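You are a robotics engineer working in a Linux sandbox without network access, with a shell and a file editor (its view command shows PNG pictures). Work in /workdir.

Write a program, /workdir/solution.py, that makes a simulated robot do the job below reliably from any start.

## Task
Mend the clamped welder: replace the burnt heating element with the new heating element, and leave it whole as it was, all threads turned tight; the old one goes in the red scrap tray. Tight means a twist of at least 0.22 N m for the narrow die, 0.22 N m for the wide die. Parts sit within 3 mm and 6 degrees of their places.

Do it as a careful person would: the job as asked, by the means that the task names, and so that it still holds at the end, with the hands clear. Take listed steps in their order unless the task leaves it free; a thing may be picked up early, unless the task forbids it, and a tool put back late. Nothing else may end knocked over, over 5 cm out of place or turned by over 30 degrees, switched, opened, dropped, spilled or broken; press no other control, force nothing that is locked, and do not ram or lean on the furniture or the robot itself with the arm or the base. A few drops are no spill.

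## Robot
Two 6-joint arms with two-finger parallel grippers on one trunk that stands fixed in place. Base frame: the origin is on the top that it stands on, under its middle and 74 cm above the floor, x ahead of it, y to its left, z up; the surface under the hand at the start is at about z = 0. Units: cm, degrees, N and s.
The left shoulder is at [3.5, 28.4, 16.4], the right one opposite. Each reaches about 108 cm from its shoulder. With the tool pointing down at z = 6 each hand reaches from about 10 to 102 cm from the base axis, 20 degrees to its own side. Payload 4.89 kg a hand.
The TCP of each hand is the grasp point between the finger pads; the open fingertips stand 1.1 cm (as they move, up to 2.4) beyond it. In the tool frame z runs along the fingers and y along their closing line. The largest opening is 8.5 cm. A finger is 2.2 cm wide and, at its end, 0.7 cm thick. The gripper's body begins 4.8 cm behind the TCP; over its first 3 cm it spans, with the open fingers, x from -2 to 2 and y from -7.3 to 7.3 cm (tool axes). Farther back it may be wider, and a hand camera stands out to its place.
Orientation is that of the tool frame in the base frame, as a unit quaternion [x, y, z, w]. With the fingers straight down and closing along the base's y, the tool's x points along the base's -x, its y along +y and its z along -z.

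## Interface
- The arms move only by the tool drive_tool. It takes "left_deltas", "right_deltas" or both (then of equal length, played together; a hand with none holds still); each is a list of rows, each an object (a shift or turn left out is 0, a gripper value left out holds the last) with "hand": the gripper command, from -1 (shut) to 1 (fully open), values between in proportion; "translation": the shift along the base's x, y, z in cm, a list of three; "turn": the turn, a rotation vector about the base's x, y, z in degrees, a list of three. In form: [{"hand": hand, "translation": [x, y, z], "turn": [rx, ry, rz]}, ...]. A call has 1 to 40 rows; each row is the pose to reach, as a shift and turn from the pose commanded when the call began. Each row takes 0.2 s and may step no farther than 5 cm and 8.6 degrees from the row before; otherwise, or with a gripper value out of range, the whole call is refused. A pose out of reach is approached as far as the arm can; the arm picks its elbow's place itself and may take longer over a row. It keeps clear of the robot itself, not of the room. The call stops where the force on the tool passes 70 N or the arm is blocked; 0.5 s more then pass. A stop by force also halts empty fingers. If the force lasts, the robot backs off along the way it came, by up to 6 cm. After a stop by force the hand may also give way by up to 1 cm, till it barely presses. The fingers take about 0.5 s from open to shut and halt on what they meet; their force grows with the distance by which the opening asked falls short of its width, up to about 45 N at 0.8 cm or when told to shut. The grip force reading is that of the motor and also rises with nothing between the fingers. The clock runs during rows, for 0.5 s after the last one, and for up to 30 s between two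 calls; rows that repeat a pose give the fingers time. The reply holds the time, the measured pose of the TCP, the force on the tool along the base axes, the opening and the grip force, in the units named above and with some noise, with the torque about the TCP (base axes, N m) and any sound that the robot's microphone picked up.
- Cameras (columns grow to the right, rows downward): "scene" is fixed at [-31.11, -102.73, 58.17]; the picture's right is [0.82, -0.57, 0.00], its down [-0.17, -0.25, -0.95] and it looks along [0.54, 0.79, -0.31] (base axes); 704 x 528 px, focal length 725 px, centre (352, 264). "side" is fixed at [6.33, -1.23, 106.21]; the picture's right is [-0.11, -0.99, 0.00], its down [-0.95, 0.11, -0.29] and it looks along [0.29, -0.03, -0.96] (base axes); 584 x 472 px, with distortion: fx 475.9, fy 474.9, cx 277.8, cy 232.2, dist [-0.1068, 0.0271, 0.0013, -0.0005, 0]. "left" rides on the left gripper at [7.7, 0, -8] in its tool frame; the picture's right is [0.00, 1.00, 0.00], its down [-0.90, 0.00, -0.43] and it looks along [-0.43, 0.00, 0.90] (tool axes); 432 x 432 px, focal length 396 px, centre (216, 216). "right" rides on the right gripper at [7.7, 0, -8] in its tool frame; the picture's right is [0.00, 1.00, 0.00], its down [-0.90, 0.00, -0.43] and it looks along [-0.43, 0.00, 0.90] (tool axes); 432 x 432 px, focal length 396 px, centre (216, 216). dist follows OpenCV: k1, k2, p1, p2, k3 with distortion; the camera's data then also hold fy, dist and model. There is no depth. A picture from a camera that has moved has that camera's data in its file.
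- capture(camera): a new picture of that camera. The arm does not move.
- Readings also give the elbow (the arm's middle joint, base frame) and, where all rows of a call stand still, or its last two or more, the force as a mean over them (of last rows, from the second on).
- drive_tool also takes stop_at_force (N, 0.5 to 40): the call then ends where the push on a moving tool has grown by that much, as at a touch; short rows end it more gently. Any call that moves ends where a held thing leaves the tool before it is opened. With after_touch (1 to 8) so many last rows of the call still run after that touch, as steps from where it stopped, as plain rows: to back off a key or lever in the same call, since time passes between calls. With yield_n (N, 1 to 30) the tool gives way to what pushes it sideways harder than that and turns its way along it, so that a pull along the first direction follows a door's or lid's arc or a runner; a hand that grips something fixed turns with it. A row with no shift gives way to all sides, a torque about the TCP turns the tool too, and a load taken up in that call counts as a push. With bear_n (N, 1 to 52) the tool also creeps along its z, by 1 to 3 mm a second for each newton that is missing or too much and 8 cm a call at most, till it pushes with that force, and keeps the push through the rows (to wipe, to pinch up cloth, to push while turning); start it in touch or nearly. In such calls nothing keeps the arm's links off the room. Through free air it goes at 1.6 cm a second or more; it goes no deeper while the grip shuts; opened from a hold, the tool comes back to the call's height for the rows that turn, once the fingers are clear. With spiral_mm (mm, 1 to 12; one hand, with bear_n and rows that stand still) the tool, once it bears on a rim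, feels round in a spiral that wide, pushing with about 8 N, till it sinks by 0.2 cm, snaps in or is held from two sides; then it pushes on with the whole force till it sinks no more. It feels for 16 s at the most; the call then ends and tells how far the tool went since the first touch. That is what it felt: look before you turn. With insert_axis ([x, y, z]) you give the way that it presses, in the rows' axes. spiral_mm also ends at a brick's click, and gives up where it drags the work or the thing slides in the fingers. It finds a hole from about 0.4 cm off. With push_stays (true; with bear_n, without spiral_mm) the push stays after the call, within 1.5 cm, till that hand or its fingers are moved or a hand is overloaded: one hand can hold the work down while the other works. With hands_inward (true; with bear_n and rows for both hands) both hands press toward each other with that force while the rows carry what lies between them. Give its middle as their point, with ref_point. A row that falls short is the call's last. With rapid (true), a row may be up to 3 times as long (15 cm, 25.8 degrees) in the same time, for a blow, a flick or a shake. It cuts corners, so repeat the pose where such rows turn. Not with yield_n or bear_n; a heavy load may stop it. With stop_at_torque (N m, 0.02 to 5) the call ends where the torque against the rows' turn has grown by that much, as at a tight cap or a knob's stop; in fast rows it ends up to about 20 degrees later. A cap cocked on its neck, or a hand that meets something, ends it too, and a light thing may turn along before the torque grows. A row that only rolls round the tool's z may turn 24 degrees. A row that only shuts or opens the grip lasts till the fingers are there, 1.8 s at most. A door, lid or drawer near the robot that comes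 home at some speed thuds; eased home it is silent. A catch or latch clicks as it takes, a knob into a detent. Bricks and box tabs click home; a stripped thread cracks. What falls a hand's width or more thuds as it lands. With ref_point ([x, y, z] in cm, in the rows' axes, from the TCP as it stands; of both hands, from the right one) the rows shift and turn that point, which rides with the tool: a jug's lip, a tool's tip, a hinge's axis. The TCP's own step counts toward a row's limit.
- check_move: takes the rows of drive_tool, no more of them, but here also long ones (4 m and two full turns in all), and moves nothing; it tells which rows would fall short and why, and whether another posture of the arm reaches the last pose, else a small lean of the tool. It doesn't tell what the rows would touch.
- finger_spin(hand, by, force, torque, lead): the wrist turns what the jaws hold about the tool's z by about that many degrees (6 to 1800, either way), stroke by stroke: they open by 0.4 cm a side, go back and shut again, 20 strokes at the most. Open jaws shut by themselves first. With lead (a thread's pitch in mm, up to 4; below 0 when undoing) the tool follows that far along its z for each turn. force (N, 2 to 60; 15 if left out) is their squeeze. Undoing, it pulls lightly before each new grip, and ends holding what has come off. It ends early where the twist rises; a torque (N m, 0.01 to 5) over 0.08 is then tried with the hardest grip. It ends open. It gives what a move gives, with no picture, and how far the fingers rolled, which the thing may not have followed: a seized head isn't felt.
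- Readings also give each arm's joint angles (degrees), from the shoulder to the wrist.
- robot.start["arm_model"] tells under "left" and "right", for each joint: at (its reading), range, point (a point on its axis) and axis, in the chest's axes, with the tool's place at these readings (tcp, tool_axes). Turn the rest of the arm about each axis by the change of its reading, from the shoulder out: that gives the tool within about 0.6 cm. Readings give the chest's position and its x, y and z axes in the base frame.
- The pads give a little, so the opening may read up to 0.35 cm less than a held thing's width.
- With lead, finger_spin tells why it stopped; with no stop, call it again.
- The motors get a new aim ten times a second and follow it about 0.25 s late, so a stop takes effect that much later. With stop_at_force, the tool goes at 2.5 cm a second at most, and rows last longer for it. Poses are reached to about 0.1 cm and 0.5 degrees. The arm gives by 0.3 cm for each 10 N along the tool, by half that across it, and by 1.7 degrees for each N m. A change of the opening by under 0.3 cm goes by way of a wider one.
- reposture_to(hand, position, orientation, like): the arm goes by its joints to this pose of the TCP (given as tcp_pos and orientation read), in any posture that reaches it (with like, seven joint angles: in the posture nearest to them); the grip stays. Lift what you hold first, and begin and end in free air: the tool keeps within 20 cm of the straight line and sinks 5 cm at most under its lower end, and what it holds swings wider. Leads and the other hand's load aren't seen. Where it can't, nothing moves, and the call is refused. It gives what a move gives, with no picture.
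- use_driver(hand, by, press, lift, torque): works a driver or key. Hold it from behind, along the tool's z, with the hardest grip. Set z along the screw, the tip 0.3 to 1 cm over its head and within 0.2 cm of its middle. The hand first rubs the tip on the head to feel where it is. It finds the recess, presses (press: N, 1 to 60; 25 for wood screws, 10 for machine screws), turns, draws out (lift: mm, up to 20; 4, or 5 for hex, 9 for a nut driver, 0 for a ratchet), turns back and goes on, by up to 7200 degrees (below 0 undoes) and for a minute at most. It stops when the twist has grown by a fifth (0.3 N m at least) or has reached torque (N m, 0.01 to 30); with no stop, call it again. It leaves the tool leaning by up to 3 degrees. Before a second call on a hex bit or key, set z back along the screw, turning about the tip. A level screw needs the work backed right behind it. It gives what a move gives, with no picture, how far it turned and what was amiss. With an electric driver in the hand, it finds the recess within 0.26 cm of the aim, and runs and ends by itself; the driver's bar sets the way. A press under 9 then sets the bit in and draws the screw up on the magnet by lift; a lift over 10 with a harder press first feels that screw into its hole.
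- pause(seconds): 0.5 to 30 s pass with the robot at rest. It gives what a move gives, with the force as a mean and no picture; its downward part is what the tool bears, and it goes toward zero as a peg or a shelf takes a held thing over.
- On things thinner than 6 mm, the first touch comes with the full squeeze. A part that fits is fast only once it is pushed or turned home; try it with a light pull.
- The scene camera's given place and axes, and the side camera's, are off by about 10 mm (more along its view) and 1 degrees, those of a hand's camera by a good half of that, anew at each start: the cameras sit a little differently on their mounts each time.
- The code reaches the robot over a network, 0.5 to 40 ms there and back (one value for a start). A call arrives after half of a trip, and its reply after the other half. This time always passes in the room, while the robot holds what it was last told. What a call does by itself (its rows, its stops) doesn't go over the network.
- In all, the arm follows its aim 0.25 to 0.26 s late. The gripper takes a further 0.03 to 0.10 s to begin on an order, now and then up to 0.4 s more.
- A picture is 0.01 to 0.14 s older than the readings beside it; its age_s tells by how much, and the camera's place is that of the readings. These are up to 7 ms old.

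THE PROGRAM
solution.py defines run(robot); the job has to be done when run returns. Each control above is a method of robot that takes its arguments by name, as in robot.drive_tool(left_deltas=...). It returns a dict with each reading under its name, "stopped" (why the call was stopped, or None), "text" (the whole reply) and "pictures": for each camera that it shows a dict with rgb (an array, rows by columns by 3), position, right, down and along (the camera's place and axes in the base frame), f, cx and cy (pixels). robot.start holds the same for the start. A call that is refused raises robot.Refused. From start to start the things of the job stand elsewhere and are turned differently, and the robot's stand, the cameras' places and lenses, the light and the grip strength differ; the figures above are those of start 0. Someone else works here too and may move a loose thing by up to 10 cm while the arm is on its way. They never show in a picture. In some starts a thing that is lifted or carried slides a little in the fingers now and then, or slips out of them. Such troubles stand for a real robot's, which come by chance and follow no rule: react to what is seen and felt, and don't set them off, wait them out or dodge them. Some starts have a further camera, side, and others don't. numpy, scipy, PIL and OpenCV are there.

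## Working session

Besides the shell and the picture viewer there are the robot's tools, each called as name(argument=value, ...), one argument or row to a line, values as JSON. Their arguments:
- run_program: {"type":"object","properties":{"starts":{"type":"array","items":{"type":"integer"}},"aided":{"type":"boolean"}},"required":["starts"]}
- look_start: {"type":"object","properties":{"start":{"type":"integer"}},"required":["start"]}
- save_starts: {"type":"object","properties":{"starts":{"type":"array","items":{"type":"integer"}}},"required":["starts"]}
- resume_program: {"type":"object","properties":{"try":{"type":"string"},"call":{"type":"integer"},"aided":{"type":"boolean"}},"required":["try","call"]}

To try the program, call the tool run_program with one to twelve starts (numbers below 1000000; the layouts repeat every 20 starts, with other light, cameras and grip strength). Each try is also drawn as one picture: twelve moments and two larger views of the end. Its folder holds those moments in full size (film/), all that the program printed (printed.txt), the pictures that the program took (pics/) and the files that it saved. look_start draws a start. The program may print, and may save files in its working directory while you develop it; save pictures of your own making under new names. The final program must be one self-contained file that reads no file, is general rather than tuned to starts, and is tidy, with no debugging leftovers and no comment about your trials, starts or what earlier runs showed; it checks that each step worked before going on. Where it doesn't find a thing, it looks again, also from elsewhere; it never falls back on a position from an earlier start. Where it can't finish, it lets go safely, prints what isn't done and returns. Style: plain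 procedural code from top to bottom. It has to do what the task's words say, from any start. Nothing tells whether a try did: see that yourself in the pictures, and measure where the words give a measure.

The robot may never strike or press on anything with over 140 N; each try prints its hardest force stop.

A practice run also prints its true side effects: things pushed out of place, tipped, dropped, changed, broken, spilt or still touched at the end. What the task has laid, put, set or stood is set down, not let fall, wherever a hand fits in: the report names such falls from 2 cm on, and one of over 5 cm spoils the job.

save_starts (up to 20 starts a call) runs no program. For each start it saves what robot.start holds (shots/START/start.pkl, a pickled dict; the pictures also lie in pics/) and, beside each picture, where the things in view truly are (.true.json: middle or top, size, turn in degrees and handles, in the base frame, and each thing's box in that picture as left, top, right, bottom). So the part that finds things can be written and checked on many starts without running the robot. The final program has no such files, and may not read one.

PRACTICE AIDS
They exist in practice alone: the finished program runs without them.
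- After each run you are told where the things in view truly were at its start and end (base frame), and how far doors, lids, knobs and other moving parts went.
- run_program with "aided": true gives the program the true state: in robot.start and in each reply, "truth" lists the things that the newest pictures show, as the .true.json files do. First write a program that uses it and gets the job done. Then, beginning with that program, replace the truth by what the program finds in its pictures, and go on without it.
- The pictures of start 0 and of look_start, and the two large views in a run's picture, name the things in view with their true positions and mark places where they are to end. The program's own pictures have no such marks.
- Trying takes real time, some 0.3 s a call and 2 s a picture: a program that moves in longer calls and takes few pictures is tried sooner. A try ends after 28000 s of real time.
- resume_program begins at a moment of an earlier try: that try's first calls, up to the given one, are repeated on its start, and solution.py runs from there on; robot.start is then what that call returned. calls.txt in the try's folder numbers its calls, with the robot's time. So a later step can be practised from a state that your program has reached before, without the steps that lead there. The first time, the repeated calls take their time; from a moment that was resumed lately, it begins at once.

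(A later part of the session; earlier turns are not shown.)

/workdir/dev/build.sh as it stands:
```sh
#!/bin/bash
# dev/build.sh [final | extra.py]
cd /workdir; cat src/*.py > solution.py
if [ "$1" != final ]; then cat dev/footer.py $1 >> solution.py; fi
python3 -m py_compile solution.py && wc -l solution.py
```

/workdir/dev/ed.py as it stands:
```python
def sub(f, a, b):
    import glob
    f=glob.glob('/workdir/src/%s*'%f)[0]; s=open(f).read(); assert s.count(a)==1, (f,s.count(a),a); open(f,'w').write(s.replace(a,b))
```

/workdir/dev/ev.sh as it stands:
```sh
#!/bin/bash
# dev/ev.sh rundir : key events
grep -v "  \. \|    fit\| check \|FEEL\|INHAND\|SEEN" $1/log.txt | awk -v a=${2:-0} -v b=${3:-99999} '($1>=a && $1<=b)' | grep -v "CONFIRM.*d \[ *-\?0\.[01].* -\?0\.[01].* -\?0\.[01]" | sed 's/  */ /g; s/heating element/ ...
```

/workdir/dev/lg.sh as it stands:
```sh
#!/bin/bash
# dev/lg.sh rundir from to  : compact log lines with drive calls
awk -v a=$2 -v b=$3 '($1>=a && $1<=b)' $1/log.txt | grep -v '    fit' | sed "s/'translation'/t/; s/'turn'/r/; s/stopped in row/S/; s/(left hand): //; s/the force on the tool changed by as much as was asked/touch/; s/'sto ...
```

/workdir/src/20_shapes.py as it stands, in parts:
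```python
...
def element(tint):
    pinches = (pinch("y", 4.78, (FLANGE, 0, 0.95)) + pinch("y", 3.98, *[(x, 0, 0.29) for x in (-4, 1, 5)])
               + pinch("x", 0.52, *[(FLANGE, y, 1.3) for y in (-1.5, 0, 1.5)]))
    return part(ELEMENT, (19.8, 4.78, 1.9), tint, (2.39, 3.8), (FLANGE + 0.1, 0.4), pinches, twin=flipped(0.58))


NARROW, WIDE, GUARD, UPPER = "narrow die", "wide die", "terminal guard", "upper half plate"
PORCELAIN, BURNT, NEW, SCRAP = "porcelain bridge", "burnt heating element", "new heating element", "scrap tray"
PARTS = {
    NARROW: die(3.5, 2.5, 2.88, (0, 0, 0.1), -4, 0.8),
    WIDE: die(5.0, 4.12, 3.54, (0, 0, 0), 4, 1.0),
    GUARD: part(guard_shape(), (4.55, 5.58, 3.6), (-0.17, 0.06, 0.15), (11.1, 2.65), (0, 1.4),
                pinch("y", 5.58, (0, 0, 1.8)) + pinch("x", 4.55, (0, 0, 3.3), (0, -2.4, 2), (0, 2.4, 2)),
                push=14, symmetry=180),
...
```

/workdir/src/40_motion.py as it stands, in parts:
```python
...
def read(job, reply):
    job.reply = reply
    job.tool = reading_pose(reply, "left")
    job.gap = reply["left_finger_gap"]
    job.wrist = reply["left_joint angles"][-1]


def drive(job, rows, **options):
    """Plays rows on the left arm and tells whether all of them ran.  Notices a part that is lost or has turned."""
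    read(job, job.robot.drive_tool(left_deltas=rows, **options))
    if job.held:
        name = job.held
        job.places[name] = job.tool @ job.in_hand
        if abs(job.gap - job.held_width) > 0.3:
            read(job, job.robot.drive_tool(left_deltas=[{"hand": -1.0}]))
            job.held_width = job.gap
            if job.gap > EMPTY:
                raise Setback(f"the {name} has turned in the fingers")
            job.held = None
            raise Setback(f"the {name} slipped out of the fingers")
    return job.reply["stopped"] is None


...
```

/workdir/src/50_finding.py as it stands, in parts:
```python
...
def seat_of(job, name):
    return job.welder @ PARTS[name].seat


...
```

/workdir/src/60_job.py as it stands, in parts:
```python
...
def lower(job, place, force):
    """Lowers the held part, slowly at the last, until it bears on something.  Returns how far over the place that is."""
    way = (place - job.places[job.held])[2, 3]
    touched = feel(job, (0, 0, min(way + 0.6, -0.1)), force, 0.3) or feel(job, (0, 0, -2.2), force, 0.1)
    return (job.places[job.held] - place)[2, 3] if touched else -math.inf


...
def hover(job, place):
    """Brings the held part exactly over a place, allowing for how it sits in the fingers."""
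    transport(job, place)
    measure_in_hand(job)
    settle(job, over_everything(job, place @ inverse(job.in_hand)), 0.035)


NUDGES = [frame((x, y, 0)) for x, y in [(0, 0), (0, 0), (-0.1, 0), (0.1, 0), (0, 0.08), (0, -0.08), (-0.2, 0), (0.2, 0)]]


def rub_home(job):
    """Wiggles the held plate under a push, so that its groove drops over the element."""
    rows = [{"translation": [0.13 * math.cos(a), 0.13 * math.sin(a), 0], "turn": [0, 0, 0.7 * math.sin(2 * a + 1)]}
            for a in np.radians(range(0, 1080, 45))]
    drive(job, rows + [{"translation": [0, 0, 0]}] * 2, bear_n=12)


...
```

```bash
cd /workdir; dev/lg.sh runs/031_start138 268 284 200 | grep -v check; grep -h "INHAND new" runs/031_start138/log.txt | sed 's/  */ /g' | cut -c1-170; dev/lg.sh runs/031_start138 382 391 200
```

```text
 268  458.8 RECOG new heating element [255, 259, 263, 268] [40.72 21.64  1.69] y-89.9 t0.4 0.70 506
 268  458.8 LOCATE new heating element [40.72 21.64  1.69] y-89.9 t0.4 T [40.7, 21.7, 2.5] y-90.0 t0 z[1.5, 3.5]
 269  458.8 GRIP new heating element True w 4.78 skew 0.0 up [0. 0. 1.] tool [40.71 14.01  4.24] y-89.9 t0.4
 270  493.8   . 22 {t: [-0.05, -0.78, 0.0], r: [-0.12, -0.51, -164.64]} [40.65, 13.99, 24.74] F [-0.5, -0.4, -0.6] T [-0.02, 0.01, 0.04] g 8.53 0.0 j -53.8 
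 271  495.9   . 8 {t: [-0.0, -0.07, -14.47], r: [-0.03, 0.01, -14.97]} [40.74, 14.11, 10.23] F [-0.4, -0.3, -0.1] T [-0.01, -0.01, 0.01] g 8.53 0.1 j -69.0 
 272  495.9 CONFIRM new heating element [40.73 21.65  1.68] y-90.0 t0.4 d [-0.    0.01 -0.01] T [40.7, 21.7, 2.5] y-90.0 t0 z[1.5, 3.5]
 273  501.2   . 1 {'hand': 0.42} [40.73, 14.12, 10.24] F [0.6, 0.4, -0.5] T [0.0, -0.01, -0.01] g 5.99 0.0 j -69.0 
 274  502.1   . 2 {t: [-0.04, -0.1, -2.02], r: [0.33, -0.33, 0.03]} [40.69, 13.97, 8.21] F [0.6, 0.0, -0.4] T [0.01, 0.05, 0.06] g 5.99 0.1 j -68.5 
 275  504.6   . 10 {t: [0.03, 0.04, -3.99]} {saf: 8} [40.78, 13.94, 4.23] F [-0.9, 1.1, 0.2] T [0.02, -0.05, 0.0] g 5.99 0.0 j -68.5 
 276  505.5   . 2 {t: [-0.06, 0.07, -0.01], r: [-0.15, -0.17, 0.03]} [40.64, 13.95, 4.18] F [-0.4, 0.2, 0.2] T [0.03, -0.01, -0.01] g 5.99 0.1 j -68.4 
 277  507.0   . 1 {'hand': -1.0} [40.64, 13.95, 4.19] F [-0.5, 1.0, -0.2] T [-0.05, -0.03, -0.01] g 4.8 30.4 j -68.5 
 278  508.5   . 2 {t: [0.0, 0.0, 0.5]} {saf: 20} [40.63, 13.97, 4.71] F [0.1, -0.2, -0.5] T [-0.02, 0.01, -0.06] g 4.8 30.4 j -68.5 
 278  508.5 FEEL new heating element False [40.66 21.66  2.2 ] y-90.0 t0.5 seat [-27.06   2.47  -1.61]
 279  510.5   . 7 {t: [0.0, 0.0, 2.53]} {saf: 35} [40.54, 13.89, 7.23] F [0.4, 0.2, -1.1] T [-0.06, -0.02, 0.0] g 4.8 30.1 j -68.4 
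 279  510.5 FEEL new heating element False [40.57 21.58  4.72] y-90.0 t0.5 seat [-26.97   2.38   0.91]
 280  515.5   . 22 {t: [-2.35, -26.99, 4.29], r: [0.2, 0.41, -0.0]} [38.19, -13.02, 11.52] F [-0.4, 0.0, -0.9] T [-0.05, 0.01, 0.02] g 4.8 30.2 j -42.4 
 281  515.5 INHAND new heating element [-0.13  0.04  0.07] [-0.4  -0.04 -0.22] [38.23 -5.26  9.04] y-90.1 t0.3 T [38.2, -5.3, 9.8] y-90.0 t1 z[8.7, 11.0]
 282  517.9   . 2 {t: [-0.01, -0.15, -0.04], r: [0.17, -0.24, 0.17]} [38.16, -13.11, 11.48] F [0.2, 0.7, -0.9] T [-0.02, 0.02, -0.03] g 4.8 30.8 j -41.7 
 283  518.9   . 2 {t: [0.04, -0.05, -0.0], r: [-0.0, 0.0, -0.0]} [38.27, -13.19, 11.47] F [0.5, -0.4, 0.5] T [-0.02, 0.0, 0.01] g 4.8 30.8 j -41.7 
 284  519.8   . 2 {t: [-0.04, 0.01, -0.0], r: [-0.0, 0.0, -0.0]} [38.27, -13.19, 11.48] F [-0.3, 0.3, -1.0] T [-0.06, 0.01, -0.01] g 4.8 30.2 j -41.7 
 281 515.5 INHAND new heating element [-0.13 0.04 0.07] [-0.4 -0.04 -0.22] [38.23 -5.26 9.04] y-90.1 t0.3 T [38.2, -5.3, 9.8] y-90.0 t1 z[8.7, 11.0]
 290 528.7 INHAND new heating element [-0.16 0.06 0.08] [-0.52 0.03 -0.33] [38.26 -5.35 9. ] y-90.3 t0.0 T [38.2, -5.4, 9.8] y-90.0 t0 z[8.7, 10.9]
 295 538.2 INHAND new heating element [-0.17 0.06 0.24] [-0.61 1.06 -0.42] [38.14 -5.25 9.05] y-89.8 t0.9 T [38.1, -5.4, 9.8] y-90.0 t1 z[8.6, 11.0]
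 306 553.1 INHAND new heating element [-0.18 0.06 0.25] [-0.65 1.15 -0.34] [38.13 -5.4 8.98] y-89.9 t0.1 T [38.1, -5.5, 9.7] y-90.0 t0 z[8.6, 10.8]
 311 562.7 INHAND new heating element [-0.16 0.07 0.25] [-0.69 1.25 -0.4 ] [38.22 -5.47 9.01] y-89.9 t0.6 T [38.2, -5.5, 9.8] y-90.0 t0 z[8.7, 10.8]
 316 571.7 INHAND new heating element [-0.17 0.05 0.26] [-0.72 1.33 -0.35] [38.12 -5.34 9.06] y-89.9 t0.1 T [38.1, -5.4, 9.8] y-90.0 t0 z[8.7, 10.9]
 323 583.2 INHAND new heating element [-0.17 0.08 0.48] [-0.82 3.03 -0.4 ] [38.31 -5.27 9.08] y-89.9 t1.6 T [38.2, -5.3, 9.8] y-90.0 t1 z[8.5, 11.0]
 334 597.7 INHAND new heating element [-0.2 0.07 0.48] [-0.9 3. -0.46] [38.33 -5.5 8.95] y-90.1 t0.4 T [38.3, -5.6, 9.7] y-90.0 t0 z[8.6, 10.7]
 381 689.0 INHAND new heating element [-0.1 -0.02 0.29] [-0.07 1.42 0.22] [38.07 -5.3 9.33] y-89.6 t1.2 T [38.0, -5.4, 9.8] y-89.0 t1 z[8.7, 11.0]
 382  691.2   . 2 {t: [0.08, -0.05, -0.15], r: [-1.21, -0.16, -0.35]} [38.28, -13.08, 11.42] F [0.7, -0.2, -0.5] T [-0.03, 0.01, 0.0] g 4.8 30.3 j -43.1 
 383  692.2   . 2 {t: [-0.07, 0.0, 0.0], r: [-0.0, 0.0, 0.0]} [38.28, -13.09, 11.41] F [0.9, -0.2, -0.6] T [-0.02, 0.03, -0.01] g 4.8 30.7 j -43.1 
 384  693.1   . 2 {t: [-0.07, 0.01, 0.0], r: [-0.0, 0.0, 0.0]} [38.19, -13.07, 11.39] F [-0.5, 0.6, -0.8] T [-0.02, 0.01, 0.0] g 4.8 30.5 j -43.1 
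 385  696.8   . 16 {t: [0.0, 0.0, -4.55]} {saf: 8} [38.18, -13.07, 6.96] F [1.0, 0.0, 0.2] T [0.14, 0.0, -0.01] g 4.8 30.3 j -42.9 
 385  696.8 FEEL new heating element False [38.19 -5.37  4.58] y-89.9 t0.4 seat [-0.02 -0.02  0.76]
 386  699.1   . 22 {t: [0.0, 0.0, -2.2]} {saf: 8} [38.17, -13.05, 6.46] F [0.4, 1.2, 0.4] T [0.01, -0.04, -0.02] g 4.8 30.1 j -43.1 S 9 touch; the c
 386  699.1 FEEL new heating element True [38.19 -5.37  4.01] y-90.1 t0.2 seat [-0.02 -0.01  0.19]
 387  700.0   . 1 {'hand': 0.39} [38.17, -13.05, 6.45] F [-0.4, 0.4, 0.4] T [-0.05, -0.02, -0.01] g 5.91 0.0 j -43.1 
 388  701.1   . 3 {t: [0.01, 0.16, 6.0], r: [0.0, 0.0, -0.0]} [38.01, -12.98, 12.5] F [-0.2, 0.5, 0.7] T [-0.02, 0.01, -0.02] g 5.91 0.1 j -43.1 
 389  702.0   . 1 {'hand': 1.0} [38.01, -12.98, 12.49] F [-0.2, 0.7, 0.2] T [-0.01, -0.02, 0.0] g 8.54 0.1 j -43.1 
 390  702.0 CONFIRM new heating element [38.11 -5.48  3.96] y-89.7 t0.2 d [ 0.09 -0.1   0.14] T [38.1, -5.4, 4.9] y-90.0 t1 z[3.7, 6.1]
 390  702.0 DONE new heating element fit_part
 391  702.0 check every row is in reach
 391  702.0 GRIP porcelain bridge True w 4.4 skew 0.0 up [0. 0. 1.] tool [ 26.37 -23.29   2.43] y-89.8 t0.3
```

```bash
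cd /workdir; for d in runs/031_* runs/026_*; do echo -n "${d: -3}: "; for n in "new heating element" "porcelain bridge" "upper half plate" "terminal guard"; do echo -n "${n:0:3}["; awk '/DONE burnt/{f=1} f' $d/log.txt | grep "FEEL $n True" | sed 's/.*seat \[//; s/\]//' | awk '{printf "%s ", $3}' | cut -c1-40 | tr -d '\n'; echo -n "] "; done; echo; done
```

```text
121: new[0.16 ] por[0.08 ] upp[0.07 ] ter[-0.06 ] 
122: new[0.28 0.11 ] por[0.01 ] upp[0.1 ] ter[0. ] 
123: new[0.09 ] por[-0. ] upp[0.08 ] ter[-0.04 ] 
125: new[0.28 0.08 ] por[-0.01 ] upp[0.05 ] ter[-0.03 ] 
126: new[] por[] upp[] ter[] 
127: new[0.13 ] por[-0.02 ] upp[0.13 ] ter[-0.04 ] 
128: new[-0.07 ] por[0.06 ] upp[0.06 ] ter[-0. ] 
129: new[0.06 ] por[0.75 -0.04 ] upp[0.09 ] ter[-0.01 ] 
130: new[0.2 0.01 ] por[-0.01 ] upp[2.3 0.05 ] ter[3.02 -0.01 ] 
133: new[-3.66 0.21 0.29 0.12 ] por[-0.01 ] upp[0.04 ] ter[-0.1 ] 
137: new[0.05 ] por[-0.01 ] upp[2.22 0.07 ] ter[-0.05 ] 
138: new[0.26 0.27 0.24 0.35 0.44 0.25 0.26 0.26 ] por[-0.04 0.12 ] upp[2.27 2.24 0.06 ] ter[-0.04 ] 
104: new[0.04 ] por[0.03 ] upp[0.15 ] ter[-0.02 ] 
106: new[] por[] upp[] ter[] 
107: new[] por[] upp[] ter[] 
109: new[] por[] upp[] ter[] 
111: new[0.16 ] por[0.02 ] upp[0.07 ] ter[-0.02 ] 
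112: new[0.12 ] por[0.04 ] upp[0.07 ] ter[-0.04 ] 
113: new[-3.04 ] por[] upp[] ter[] 
114: new[0.26 0.25 0.22 0.19 ] por[0.66 0.04 ] upp[0.08 ] ter[-0.01 ] 
115: new[0.25 0.12 ] por[-0.01 ] upp[0.14 ] ter[3.14 -0.03 ] 
116: new[0.05 ] por[-3.77 -4.11 0.01 ] upp[2.27 0.11 ] ter[-0.09 -0.02 ] 
119: new[] por[] upp[] ter[] 
120: new[0.04 ] por[-0.02 ] upp[0.05 ] ter[-0.04 ] 
```

```bash
cd /workdir; cat > /tmp/e4.py <<'E'
exec(open('/workdir/dev/ed.py').read())
sub('60', '''def rub_home(job):
    """Wiggles the held plate under a push, so that its groove drops over the element."""
''', '''def rub_home(job, push):
    """Wiggles the held part under a push, so that the element's tubes drop into the grooves."""
''')
sub('60', "bear_n=12)", "bear_n=push)")
sub('60', '''    name = job.held
    seat = seat_of(job, name)
    for nudge in NUDGES:
        hover(job, seat @ nudge)
        if abs(lower(job, seat, PARTS[name].push)) < 0.5 and name == UPPER:
            rub_home(job)
        if job.places[name][2, 3] < seat[2, 3] + 0.2 and (name != GUARD or "snap" in job.reply["text"]):
            break
''', '''    name = job.held
    seat = seat_of(job, name)
    for nudge in NUDGES:
        hover(job, seat @ nudge)
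        if abs(lower(job, seat, PARTS[name].push)) < 0.6 and name in RUBS:
            rub_home(job, RUBS[name])
        low_enough = (job.places[name] - seat)[2, 3] < (0.33 if name == NEW else 0.2)
        if low_enough and (name != GUARD or "snap" in job.reply["text"]):
            break
''')
sub('60', '''(0, -0.08), (-0.2, 0), (0.2, 0)]]
''', '''(0, -0.08), (-0.2, 0), (0.2, 0)]]
RUBS = {NEW: 7, UPPER: 12}
''')
E
python3 /tmp/e4.py; cat > /tmp/hdr.py <<'E'

DROPS=0.16
E
cat /tmp/hdr.py dev/x3.py > /tmp/x3d.py; dev/build.sh /tmp/x3d.py; dev/ev.sh runs/031_start133 262 330 170 | head -20
```

```text
1661 solution.py
 267 465.3 RECOG new  [254, 258, 262, 267] [46.94 21.68 -0.01] y-97.2 t1.4 0.59 277
 267 465.3 LOCATE new  [46.94 21.68 -0.01] y-97.2 t1.4 T [46.8, 21.7, 0.9] y-97.0 t0 z[-0.1, 1.9]
 268 465.3 GRIP new  False w 0.52 skew 0.0 up [-0. -0. 1.] tool [45.93 14.21 2.79] y-7.2 t1.4
 270 499.9 CONFIRM new  [46.94 21.71 0.07] y-97.1 t1.3 d [-0.03 -0. 0.08] T [46.8, 21.7, 0.9] y-97.0 t0 z[-0.1, 1.9]
 278 515.0 SPOT new  [ 16.77 -16.46 -0.01] y-90.0 t0.0 tool [ 16.77 -24. 2.79] y-0.0 t0.0
 302 550.5 RECOG new  [289, 293, 297, 302] [ 16.75 -16.51 -0.25] y-90.1 t1.7 0.62 345
 302 550.5 LOCATE new  [ 16.75 -16.51 -0.25] y-90.1 t1.7 T [16.6, -16.4, 0.9] y-90.0 t0 z[-0.1, 1.9]
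 303 550.5 GRIP new  True w 4.78 skew 0.0 up [0. 0. 1.] tool [ 16.69 -24.08 2.46] y-90.1 t1.7
 306 587.8 CONFIRM new  [ 16.74 -16.5 -0.18] y-90.1 t1.3 d [-0. -0.01 0.06] T [16.6, -16.4, 0.9] y-90.0 t0 z[-0.1, 1.9]
```

run_program(
  starts=[140,141,142,143,144,145,146,147,148,149,150,159],
  aided=true,
)

```text
start 140: the program ran to its end; ended at 824 s after 432 calls; force stops 0; side effects: none; picture: runs/033_start140/film.png
truly, at the start (base frame, cm): new heating element middle [47.5, -4.2, 0.9], turned -87.0 degrees; upper half plate middle [38.2, -3.0, 4.8], turned -90.0 degrees; terminal guard middle [38.2, -14.1, 4.4], turned -90.0 degrees; narrow die middle [38.2, 1.0, 6.9], turned -90.0 degrees; wide die middle [38.2, -7.0, 7.2], turned -90.0 degrees; red scrap tray top [28.7, 21.5, 0.4], turned -90.0 degrees; leaflet middle [63.1, -2.0, 13.3], turned -90.0 degrees
truly, at the end (base frame, cm): 
Stopped: too many setbacks with the narrow die. Not done: take off the narrow die; take off the wide die; take off the terminal guard; take off the upper half plate; take off the porcelain bridge; put the burnt heating element in the tray; fit the new heating element; fit the porcelain bridge; fit the upper half plate; fit the terminal guard; screw on the wide die; screw on the narrow die.
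t=824

start 141: the program ran to its end; ended at 979 s after 511 calls; force stops 0; side effects: none; picture: runs/033_start141/film.png
truly, at the start (base frame, cm): new heating element middle [46.0, 13.9, 1.2], turned -84.0 degrees; upper half plate middle [38.2, -3.0, 4.8], turned -90.0 degrees; terminal guard middle [38.2, -14.1, 4.4], turned -90.0 degrees; narrow die middle [38.2, 1.0, 6.9], turned -90.0 degrees; wide die middle [38.2, -7.0, 7.2], turned -90.0 degrees; red scrap tray top [31.2, 19.1, 0.4], turned -84.0 degrees; leaflet middle [62.3, -9.3, 13.3], turned -89.0 degrees; red scrap tray middle [31.2, 19.1, 1.1], turned -84.0 degrees
truly, at the end (base frame, cm): new heating element middle [46.0, 13.9, 1.2], turned -84.0 degrees; upper half plate middle [16.2, -20.5, 0.6], turned 90.0 degrees; porcelain bridge middle [38.2, -14.2, 5.1], turned -90.0 degrees; terminal guard middle [26.2, -18.5, 1.8], turned -90.0 degrees; narrow die middle [17.3, 0.9, 1.5], turned -172.0 degrees; wide die middle [16.8, -7.0, 1.8], turned -169.0 degrees; burnt heating element middle [38.2, -5.3, 4.7], turned -90.0 degrees; leaflet middle [62.3, -9.3, 13.3], turned -89.0 degrees; red scrap tray middle [31.2, 19.1, 1.1], turned -84.0 degrees
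Stopped: too many setbacks with the upper half plate. Not done: take off the upper half plate; take off the porcelain bridge; put the burnt heating element in the tray; fit the new heating element; fit the porcelain bridge; fit the upper half plate; fit the terminal guard; screw on the wide die; screw on the narrow die.
t=979

start 142: the program ran to its end; ended at 970 s after 513 calls; force stops 0; side effects: none; picture: runs/033_start142/film.png
truly, at the start (base frame, cm): new heating element middle [44.0, 18.2, 1.8], turned -95.0 degrees; upper half plate middle [38.2, -3.0, 4.8], turned -90.0 degrees; terminal guard middle [38.2, -14.1, 4.4], turned -90.0 degrees; narrow die middle [38.2, 1.0, 6.9], turned -90.0 degrees; wide die middle [38.2, -7.0, 7.2], turned -90.0 degrees; red scrap tray top [28.7, 21.5, 0.4], turned -90.0 degrees; leaflet middle [61.6, -3.3, 13.3], turned -90.0 degrees
truly, at the end (base frame, cm): new heating element middle [44.0, 18.2, 1.8], turned -95.0 degrees; upper half plate middle [16.3, -20.5, 0.6], turned 90.0 degrees; porcelain bridge middle [38.2, -14.2, 5.1], turned -90.0 degrees; terminal guard middle [26.2, -16.4, 1.8], turned -90.0 degrees; narrow die middle [17.2, 1.1, 1.5], turned -173.0 degrees; wide die middle [16.7, -7.0, 1.8], turned -166.0 degrees; burnt heating element middle [38.2, -5.3, 4.7], turned -90.0 degrees; red scrap tray top [28.7, 21.5, 0.4], turned -90.0 degrees; leaflet middle [61.6, -3.3, 13.3], turned -90.0 degrees; red scrap tray middle [28.7, 21.5, 1.1], turned -90.0 degrees
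Stopped: too many setbacks with the upper half plate. Not done: take off the upper half plate; take off the porcelain bridge; put the burnt heating element in the tray; fit the new heating element; fit the porcelain bridge; fit the upper half plate; fit the terminal guard; screw on the wide die; screw on the narrow die.
t=970

start 143: the program ran to its end; ended at 986 s after 549 calls; force stops 0; side effects: none; picture: runs/033_start143/film.png
truly, at the start (base frame, cm): new heating element middle [43.1, 31.1, 2.1], turned 84.0 degrees; upper half plate middle [38.2, 2.0, 4.8], turned -90.0 degrees; terminal guard middle [38.2, -9.1, 4.4], turned -90.0 degrees; narrow die middle [38.2, 6.0, 6.9], turned -90.0 degrees; wide die middle [38.2, -2.0, 7.2], turned -90.0 degrees; red scrap tray top [28.7, 26.5, 0.4], turned -90.0 degrees; leaflet middle [57.2, -3.8, 13.3], turned -92.0 degrees; red scrap tray middle [28.7, 26.5, 1.1], turned -90.0 degrees
truly, at the end (base frame, cm): new heating element middle [38.2, -0.3, 4.7], turned -90.0 degrees; upper half plate middle [38.2, 2.0, 4.8], turned -90.0 degrees; terminal guard middle [38.2, -9.1, 4.4], turned -90.0 degrees; narrow die middle [38.2, 6.0, 6.8], turned 29.0 degrees; wide die middle [38.2, -2.0, 7.2], turned 33.0 degrees; burnt heating element middle [28.6, 25.4, 0.9], turned 90.0 degrees; red scrap tray top [28.6, 26.6, 0.4], turned -90.0 degrees; leaflet middle [57.2, -3.8, 13.3], turned -92.0 degrees; red scrap tray middle [28.6, 26.6, 1.1], turned -90.0 degrees
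The welder is mended.
t=986

start 144: the program ran to its end; ended at 1026 s after 592 calls; force stops 2, the hardest at 87 N; side effects: none; picture: runs/033_start144/film.png
truly, at the start (base frame, cm): new heating element middle [42.6, 16.8, 1.9], turned 68.0 degrees; upper half plate middle [38.2, -3.0, 4.8], turned -90.0 degrees; terminal guard middle [38.2, -14.1, 4.4], turned -90.0 degrees; narrow die middle [38.2, 1.0, 6.9], turned -90.0 degrees; wide die middle [38.2, -7.0, 7.2], turned -90.0 degrees; red scrap tray top [28.7, 21.5, 0.4], turned -90.0 degrees; leaflet middle [61.3, -0.7, 13.3], turned -91.0 degrees; red scrap tray middle [28.7, 21.5, 1.1], turned -90.0 degrees
truly, at the end (base frame, cm): new heating element middle [38.2, -5.3, 4.7], turned -90.0 degrees; upper half plate middle [38.2, -3.1, 4.8], turned -90.0 degrees; terminal guard middle [38.2, -14.1, 4.4], turned -90.0 degrees; narrow die middle [38.2, 1.0, 6.9], turned 29.0 degrees; wide die middle [38.2, -7.0, 7.2], turned 31.0 degrees; burnt heating element middle [28.6, 21.5, 1.3], turned -90.0 degrees; red scrap tray top [28.7, 21.5, 0.4], turned -90.0 degrees; leaflet middle [61.3, -0.7, 13.3], turned -91.0 degrees; red scrap tray middle [28.7, 21.5, 1.1], turned -90.0 degrees
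The welder is mended.
t=1026

start 145: the program ran to its end; ended at 953 s after 567 calls; force stops 0; side effects: none; picture: runs/033_start145/film.png
truly, at the start (base frame, cm): new heating element middle [45.5, 32.1, 1.8], turned -72.0 degrees; upper half plate middle [38.2, 7.0, 4.8], turned -90.0 degrees; terminal guard middle [38.2, -4.1, 4.4], turned -90.0 degrees; narrow die middle [38.2, 11.0, 6.9], turned -90.0 degrees; wide die middle [38.2, 3.0, 7.2], turned -90.0 degrees; burnt heating element middle [38.2, 4.7, 4.7], turned -90.0 degrees; red scrap tray top [28.7, 31.5, 0.4], turned -90.0 degrees; leaflet middle [58.2, -3.0, 13.3], turned -88.0 degrees; red scrap tray middle [28.7, 31.5, 1.1], turned -90.0 degrees
truly, at the end (base frame, cm): new heating element middle [38.2, 4.6, 4.7], turned -90.0 degrees; upper half plate middle [38.3, 7.0, 4.8], turned -90.0 degrees; terminal guard middle [38.2, -4.1, 4.4], turned -90.0 degrees; narrow die middle [38.2, 11.0, 6.9], turned 30.0 degrees; wide die middle [38.2, 3.0, 7.2], turned 32.0 degrees; burnt heating element middle [28.7, 31.5, 1.3], turned -90.0 degrees; leaflet middle [58.2, -3.0, 13.3], turned -88.0 degrees; red scrap tray middle [28.7, 31.5, 1.1], turned -90.0 degrees
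The welder is mended.
t=953

start 146: the program ran to its end; ended at 2200 s after 1253 calls; force stops 0; side effects: none; picture: runs/033_start146/film.png
truly, at the start (base frame, cm): new heating element middle [41.9, 20.5, 1.7], turned 109.0 degrees; upper half plate middle [33.2, 7.0, 4.8], turned -90.0 degrees; terminal guard middle [33.2, -4.1, 4.4], turned -90.0 degrees; narrow die middle [33.2, 11.0, 6.9], turned -90.0 degrees; wide die middle [33.2, 3.0, 7.2], turned -90.0 degrees; red scrap tray top [23.7, 31.5, 0.4], turned -90.0 degrees; leaflet middle [58.1, 8.0, 13.3], turned -90.0 degrees
truly, at the end (base frame, cm): new heating element middle [33.2, 4.7, 4.7], turned -90.0 degrees; upper half plate middle [33.3, 6.9, 4.8], turned -90.0 degrees; terminal guard middle [33.2, -4.1, 4.4], turned -90.0 degrees; narrow die middle [33.2, 11.0, 6.8], turned -175.0 degrees; wide die middle [33.2, 3.0, 7.2], turned 33.0 degrees; burnt heating element middle [23.7, 31.5, 1.3], turned -90.0 degrees; red scrap tray top [23.7, 31.5, 0.4], turned -90.0 degrees; leaflet middle [58.1, 8.0, 13.3], turned -90.0 degrees; red scrap tray middle [23.7, 31.5, 1.1], turned -90.0 degrees
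The welder is mended.
t=2200

start 147: the program ran to its end; ended at 1527 s after 759 calls; force stops 0; side effects: none; picture: runs/033_start147/film.png
truly, at the start (base frame, cm): new heating element middle [39.3, 25.8, 1.8], turned -179.0 degrees; upper half plate middle [28.2, -3.0, 4.8], turned -90.0 degrees; terminal guard middle [28.2, -14.1, 4.4], turned -90.0 degrees; narrow die middle [28.2, 1.0, 6.9], turned -90.0 degrees; wide die middle [28.2, -7.0, 7.2], turned -90.0 degrees; red scrap tray top [18.7, 21.5, 0.4], turned -90.0 degrees; leaflet middle [46.9, -4.8, 13.3], turned -91.0 degrees; red scrap tray middle [18.7, 21.5, 1.1], turned -90.0 degrees
truly, at the end (base frame, cm): new heating element middle [39.4, 27.0, 1.1], turned 153.0 degrees; upper half plate middle [16.1, -3.1, 0.6], turned -90.0 degrees; porcelain bridge middle [15.2, -21.1, 0.6], turned -90.0 degrees; terminal guard middle [16.2, -16.5, 1.8], turned -90.0 degrees; narrow die middle [32.7, 37.5, 1.5], turned -165.0 degrees; wide die middle [41.1, 33.4, 1.8], turned -156.0 degrees; burnt heating element middle [18.7, 20.4, 1.3], turned -90.0 degrees; red scrap tray top [18.7, 21.5, 0.4], turned -90.0 degrees; leaflet middle [48.5, -5.0, 13.3], turned -94.0 degrees; red scrap tray middle [18.7, 21.5, 1.1], turned -90.0 degrees; heater unit middle [8.2, -77.4, 2.4], turned -90.0 degrees
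Stopped: too many setbacks with the new heating element. Not done: fit the new heating element; fit the porcelain bridge; fit the upper half plate; fit the terminal guard; screw on the wide die; screw on the narrow die.
t=1527

start 148: the program ran to its end; ended at 1046 s after 588 calls; force stops 0; side effects: none; picture: runs/033_start148/film.png
truly, at the start (base frame, cm): new heating element middle [35.7, 26.7, 2.5], turned -90.0 degrees; upper half plate middle [33.2, 2.0, 4.8], turned -90.0 degrees; terminal guard middle [33.2, -9.1, 4.4], turned -90.0 degrees; narrow die middle [33.2, 6.0, 6.9], turned -90.0 degrees; wide die middle [33.2, -2.0, 7.2], turned -90.0 degrees; red scrap tray top [23.7, 26.5, 0.4], turned -90.0 degrees; leaflet middle [50.8, -7.2, 13.3], turned -87.0 degrees; red scrap tray middle [23.7, 26.5, 1.1], turned -90.0 degrees
truly, at the end (base frame, cm): upper half plate middle [33.2, 2.0, 4.8], turned -90.0 degrees; terminal guard middle [33.2, -9.1, 4.4], turned -90.0 degrees; narrow die middle [33.2, 6.0, 6.8], turned 32.0 degrees; wide die middle [33.2, -2.0, 7.2], turned 29.0 degrees; burnt heating element middle [23.8, 26.6, 0.9], turned -90.0 degrees; red scrap tray top [23.7, 26.5, 0.4], turned -90.0 degrees; leaflet middle [50.8, -7.2, 13.3], turned -87.0 degrees; red scrap tray middle [23.7, 26.5, 1.1], turned -90.0 degrees
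The welder is mended.
t=1046

start 149: the program ran to its end; ended at 1186 s after 654 calls; force stops 0; side effects: none; picture: runs/033_start149/film.png
truly, at the start (base frame, cm): new heating element middle [40.7, 22.8, 1.8], turned -115.0 degrees; upper half plate middle [33.2, -3.0, 4.8], turned -90.0 degrees; terminal guard middle [33.2, -14.1, 4.4], turned -90.0 degrees; narrow die middle [33.2, 1.0, 6.9], turned -90.0 degrees; wide die middle [33.2, -7.0, 7.2], turned -90.0 degrees; red scrap tray top [23.7, 21.5, 0.4], turned -90.0 degrees; leaflet middle [58.1, -2.0, 13.3], turned -90.0 degrees; red scrap tray middle [23.7, 21.5, 1.1], turned -90.0 degrees
truly, at the end (base frame, cm): new heating element middle [33.2, -5.3, 4.7], turned -90.0 degrees; upper half plate middle [33.3, -3.0, 4.8], turned -90.0 degrees; terminal guard middle [33.2, -14.1, 4.4], turned -90.0 degrees; narrow die middle [33.2, 1.0, 6.9], turned 29.0 degrees; wide die middle [33.2, -7.0, 7.2], turned -46.0 degrees; burnt heating element middle [23.7, 21.6, 1.3], turned -90.0 degrees; red scrap tray top [23.7, 21.5, 0.4], turned -90.0 degrees; leaflet middle [58.1, -2.0, 13.3], turned -90.0 degrees; red scrap tray middle [23.7, 21.5, 1.1], turned -90.0 degrees; heater unit middle [13.2, -77.4, 2.4], turned -90.0 degrees
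The welder is mended.
t=1186

start 150: the program ran to its end; ended at 790 s after 420 calls; force stops 0; side effects: none; picture: runs/033_start150/film.png
truly, at the start (base frame, cm): new heating element middle [43.9, 27.1, 2.0], turned -64.0 degrees; upper half plate middle [38.2, 2.0, 4.8], turned -90.0 degrees; terminal guard middle [38.2, -9.1, 4.4], turned -90.0 degrees; narrow die middle [38.2, 6.0, 6.9], turned -90.0 degrees; wide die middle [38.2, -2.0, 7.2], turned -90.0 degrees; red scrap tray top [28.7, 26.5, 0.4], turned -90.0 degrees; leaflet middle [62.4, 3.7, 13.3], turned -90.0 degrees; red scrap tray middle [28.7, 26.5, 1.1], turned -90.0 degrees
truly, at the end (base frame, cm): new heating element middle [43.9, 27.1, 2.0], turned -64.0 degrees; upper half plate middle [38.2, 2.0, 4.8], turned -90.0 degrees; terminal guard middle [38.2, -9.1, 4.4], turned -90.0 degrees; narrow die middle [26.2, 4.0, 1.5], turned -15.0 degrees; wide die middle [38.2, -2.0, 7.2], turned -90.0 degrees; red scrap tray top [28.7, 26.5, 0.4], turned -90.0 degrees; leaflet middle [62.4, 3.7, 13.3], turned -90.0 degrees; red scrap tray middle [28.7, 26.5, 1.1], turned -90.0 degrees
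Stopped: too many setbacks with the narrow die. Not done: take off the narrow die; take off the wide die; take off the terminal guard; take off the upper half plate; take off the porcelain bridge; put the burnt heating element in the tray; fit the new heating element; fit the porcelain bridge; fit the upper half plate; fit the terminal guard; screw on the wide die; screw on the narrow die.
t=790

start 159: the program ran to its end; ended at 1056 s after 600 calls; force stops 0; side effects: none; picture: runs/033_start159/film.png
truly, at the start (base frame, cm): new heating element middle [44.6, 31.1, 1.7], turned -115.0 degrees; upper half plate middle [38.2, -3.0, 4.8], turned -90.0 degrees; terminal guard middle [38.2, -14.1, 4.4], turned -90.0 degrees; narrow die middle [38.2, 1.0, 6.9], turned -90.0 degrees; wide die middle [38.2, -7.0, 7.2], turned -90.0 degrees; red scrap tray top [28.7, 21.5, 0.4], turned -90.0 degrees; leaflet middle [58.1, -4.6, 13.3], turned -90.0 degrees; red scrap tray middle [28.7, 21.5, 1.1], turned -90.0 degrees
truly, at the end (base frame, cm): new heating element middle [38.2, -5.3, 4.7], turned -90.0 degrees; upper half plate middle [38.2, -3.1, 4.8], turned -90.0 degrees; terminal guard middle [38.2, -14.1, 4.4], turned -90.0 degrees; narrow die middle [38.2, 1.0, 6.8], turned 34.0 degrees; wide die middle [38.2, -7.0, 7.2], turned -4.0 degrees; burnt heating element middle [28.8, 21.6, 1.3], turned -90.0 degrees; red scrap tray top [28.7, 21.5, 0.4], turned -90.0 degrees; leaflet middle [58.1, -4.6, 13.3], turned -90.0 degrees; red scrap tray middle [28.7, 21.5, 1.1], turned -90.0 degrees
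The welder is mended.
t=1056
```

```bash
cd /workdir; for s in 140 150; do echo == $s; dev/ev.sh runs/033_start$s 36 9999 175 | grep -v "SPOT" | head -32; done
```

```text
== 140
 89 163.9 DROP narrow die at 1.8
 91 165.6 PRINT setback: the narrow die slipped out of the fingers
 112 194.1 RECOG narrow die [99, 103, 107, 112] [29.89 0.07 2.91] y-117.2 t179.8 0.78 159
 112 194.1 LOCATE narrow die [29.89 0.07 2.91] y122.5 t179.8 T [30.0, 0.1, 1.5] y87.0 t180 z[0.0, 2.9]
 113 194.1 GRIP narrow die False w 3.5 skew 0.0 up [1. 0. 0.] tool [29.3 0.05 2.79] y2.5 t39.8
 116 213.2 CONFIRM narrow die [29.89 0.07 2.93] y-177.5 t180.0 d [-0. 0. -0.02] T [30.0, 0.1, 1.5] y87.0 t180 z[0.0, 2.9]
 128 230.4 PRINT setback: the narrow die slipped out of the fingers
 148 255.7 RECOG narrow die [135, 139, 143, 148] [25.9 -2. 2.9] y175.7 t179.6 0.80 157
 148 255.7 LOCATE narrow die [25.9 -2. 2.9] y169.0 t179.6 T [26.0, -2.0, 1.5] y76.0 t180 z[0.0, 2.9]
 149 255.7 GRIP narrow die False w 3.5 skew 0.0 up [-1. -0. -0.] tool [25.89 -2.59 2.78] y89.3 t40.2
 151 273.1 CONFIRM narrow die [25.89 -2. 2.91] y89.0 t179.9 d [ 0. -0. -0.01] T [26.0, -2.0, 1.5] y76.0 t180 z[0.0, 2.9]
 185 327.6 RECOG narrow die [172, 176, 180, 185] [20.67 -3.11 1.73] y-179.6 t90.1 0.75 173
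 185 327.6 LOCATE narrow die [20.67 -3.11 1.73] y89.2 t90.1 T [20.7, -4.5, 1.8] y-180.0 t90 z[-0.4, 3.9]
 186 327.6 GRIP narrow die False w 3.5 skew 0.0 up [0. 0. 1.] tool [20.68 -5.45 2.79] y90.3 t40.1
 188 348.8 CONFIRM narrow die [20.65 -3.11 1.78] y-89.7 t90.1 d [ 0.05 0.02 -0. ] T [20.7, -4.5, 1.8] y-180.0 t90 z[-0.4, 3.9]
 221 401.5 RECOG narrow die [208, 212, 216, 221] [20.53 -4.54 2.93] y175.8 t179.5 0.80 156
 221 401.5 LOCATE narrow die [20.53 -4.54 2.93] y-90.0 t179.5 None
 222 401.5 GRIP narrow die False w 3.5 skew 0.0 up [-1. -0. -0.] tool [20.91 -4.09 2.81] y-130.0 t39.5
 226 429.0 CONFIRM narrow die [20.54 -4.54 2.93] y-130.0 t179.8 d [-0. -0.01 -0.01] None
 260 477.1 RECOG narrow die [247, 251, 255, 260] [20.31 -3.05 1.74] y174.4 t90.2 0.77 188
 260 477.1 LOCATE narrow die [20.31 -3.05 1.74] y89.4 t90.2 T [20.4, -4.5, 1.8] y180.0 t90 z[-0.7, 4.2]
 261 477.1 GRIP narrow die False w 3.5 skew 0.0 up [0. 0. 1.] tool [20.31 -5.39 2.8 ] y89.9 t40.2
 263 496.1 CONFIRM narrow die [20.3 -3.05 1.76] y-90.2 t90.1 d [0.02 0.01 0. ] T [20.4, -4.5, 1.8] y180.0 t90 z[-0.7, 4.2]
 297 549.6 RECOG narrow die [284, 288, 292, 297] [20.56 -4.55 2.89] y55.8 t179.6 0.79 154
 297 549.6 LOCATE narrow die [20.56 -4.55 2.89] y-90.0 t179.6 T [20.6, -4.5, 1.5] y-58.0 t180 z[0.0, 2.9]
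 298 549.6 GRIP narrow die False w 3.5 skew 0.0 up [-1. -0. -0.] tool [20.56 -3.97 2.78] y-90.1 t39.6
 302 577.9 CONFIRM narrow die [20.58 -4.55 2.93] y-90.0 t179.7 d [ 0. -0.02 -0.04] T [20.6, -4.5, 1.5] y-58.0 t180 z[0.0, 2.9]
 336 624.4 RECOG narrow die [323, 327, 331, 336] [20.3 -2.99 1.77] y-0.1 t90.0 0.71 152
 336 624.4 LOCATE narrow die [20.3 -2.99 1.77] y42.8 t90.0 T [20.4, -4.4, 1.8] y0.0 t90 z[-0.7, 4.2]
 337 624.4 GRIP narrow die False w 3.5 skew 0.0 up [0. 0. 1.] tool [20.29 -5.32 2.83] y89.9 t40.0
 339 640.8 CONFIRM narrow die [20.29 -2.99 1.74] y-90.0 t90.0 d [-0.03 0.01 0. ] T [20.4, -4.4, 1.8] y0.0 t90 z[-0.7, 4.2]
 372 693.4 RECOG narrow die [359, 363, 367, 372] [20.56 -4.6 2.89] y-12.9 t179.8 0.79 153
== 150
 89 159.9 DROP narrow die at 5.3
 91 161.8 PRINT setback: the narrow die slipped out of the fingers
 112 190.8 RECOG narrow die [99, 103, 107, 112] [29.44 6.09 2.92] y-108.8 t179.5 0.77 141
 112 190.8 LOCATE narrow die [29.44 6.09 2.92] y124.0 t179.5 T [29.5, 6.0, 1.5] y134.0 t180 z[0.0, 2.9]
 113 190.8 GRIP narrow die False w 3.5 skew 0.0 up [-1. -0. -0.] tool [28.87 6.25 2.8 ] y-16.2 t40.4
 116 211.8 CONFIRM narrow die [29.44 6.1 2.9 ] y-16.0 t179.5 d [-0. -0. 0.02] T [29.5, 6.0, 1.5] y134.0 t180 z[0.0, 2.9]
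 150 258.5 RECOG narrow die [137, 141, 145, 150] [25.97 6.05 1.78] y179.7 t89.6 0.74 173
 150 258.5 LOCATE narrow die [25.97 6.05 1.78] y-90.7 t89.6 T [26.1, 4.6, 1.8] y0.0 t90 z[-0.6, 4.1]
 151 258.5 GRIP narrow die False w 3.5 skew 0.0 up [0. 0. 1.] tool [25.97 3.72 2.86] y89.8 t39.6
 186 329.3 RECOG narrow die [173, 177, 181, 186] [25.96 4.13 2.95] y-63.7 t179.6 0.80 156
 186 329.3 LOCATE narrow die [25.96 4.13 2.95] y-90.0 t179.6 T [26.1, 4.1, 1.5] y-115.0 t180 z[0.0, 2.9]
 187 329.3 GRIP narrow die False w 3.5 skew 0.0 up [-1. -0. -0.] tool [25.59 4.58 2.83] y-50.4 t39.9
 190 359.7 PRINT setback: the arm didn't get through
 209 383.8 RECOG narrow die [196, 200, 204, 209] [25.97 4.13 2.94] y61.8 t179.8 0.80 154
 209 383.8 LOCATE narrow die [25.97 4.13 2.94] y-90.0 t179.8 T [26.1, 4.1, 1.5] y-115.0 t180 z[0.0, 2.9]
 210 383.8 GRIP narrow die False w 3.5 skew 0.0 up [-1. -0. -0.] tool [25.39 4.23 2.82] y-10.2 t40.1
 213 404.2 CONFIRM narrow die [25.97 4.14 2.91] y-10.0 t179.9 d [ 0. -0. 0.03] T [26.1, 4.1, 1.5] y-115.0 t180 z[0.0, 2.9]
 248 451.9 RECOG narrow die [235, 239, 243, 248] [26.06 6.08 1.68] y-17.7 t89.6 0.75 175
 248 451.9 LOCATE narrow die [26.06 6.08 1.68] y-90.7 t89.6 T [26.2, 4.6, 1.7] y180.0 t90 z[-0.4, 3.8]
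 249 451.9 GRIP narrow die False w 3.5 skew 0.0 up [0. 0. 1.] tool [26.05 3.75 2.76] y89.7 t39.6
 251 471.0 CONFIRM narrow die [26.08 6.08 1.69] y89.3 t89.8 d [ 0.01 -0.02 -0. ] T [26.2, 4.6, 1.7] y180.0 t90 z[-0.4, 3.8]
 284 523.2 RECOG narrow die [271, 275, 279, 284] [25.99 4.12 2.93] y-78.6 t179.7 0.80 156
 284 523.2 LOCATE narrow die [25.99 4.12 2.93] y-90.0 t179.7 T [26.1, 4.1, 1.5] y-15.0 t180 z[0.0, 2.9]
 285 523.2 GRIP narrow die False w 3.5 skew 0.0 up [-1. -0. -0.] tool [25.99 3.53 2.81] y90.2 t40.1
 287 541.4 CONFIRM narrow die [26.02 4.12 2.92] y90.0 t179.8 d [0. 0.03 0.01] T [26.1, 4.1, 1.5] y-15.0 t180 z[0.0, 2.9]
 323 594.1 RECOG narrow die [310, 314, 318, 323] [26.04 6.01 1.69] y-0.9 t89.9 0.75 174
 323 594.1 LOCATE narrow die [26.04 6.01 1.69] y-91.5 t89.9 T [26.1, 4.5, 1.7] y180.0 t90 z[-0.4, 3.8]
 324 594.1 GRIP narrow die False w 3.5 skew 0.0 up [0. 0. 1.] tool [26.03 3.68 2.76] y89.8 t39.9
 326 610.4 CONFIRM narrow die [26.06 6.02 1.7 ] y-89.2 t90.1 d [ 0.01 -0.02 -0. ] T [26.1, 4.5, 1.7] y180.0 t90 z[-0.4, 3.8]
 360 663.3 RECOG narrow die [347, 351, 355, 360] [26.01 4.07 2.94] y-164.1 t179.6 0.79 151
 360 663.3 LOCATE narrow die [26.01 4.07 2.94] y-90.0 t179.6 T [26.1, 4.0, 1.5] y-15.0 t180 z[0.0, 2.9]
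 361 663.3 GRIP narrow die False w 3.5 skew 0.0 up [-1. -0. -0.] tool [26.01 3.48 2.82] y90.2 t40.2
```

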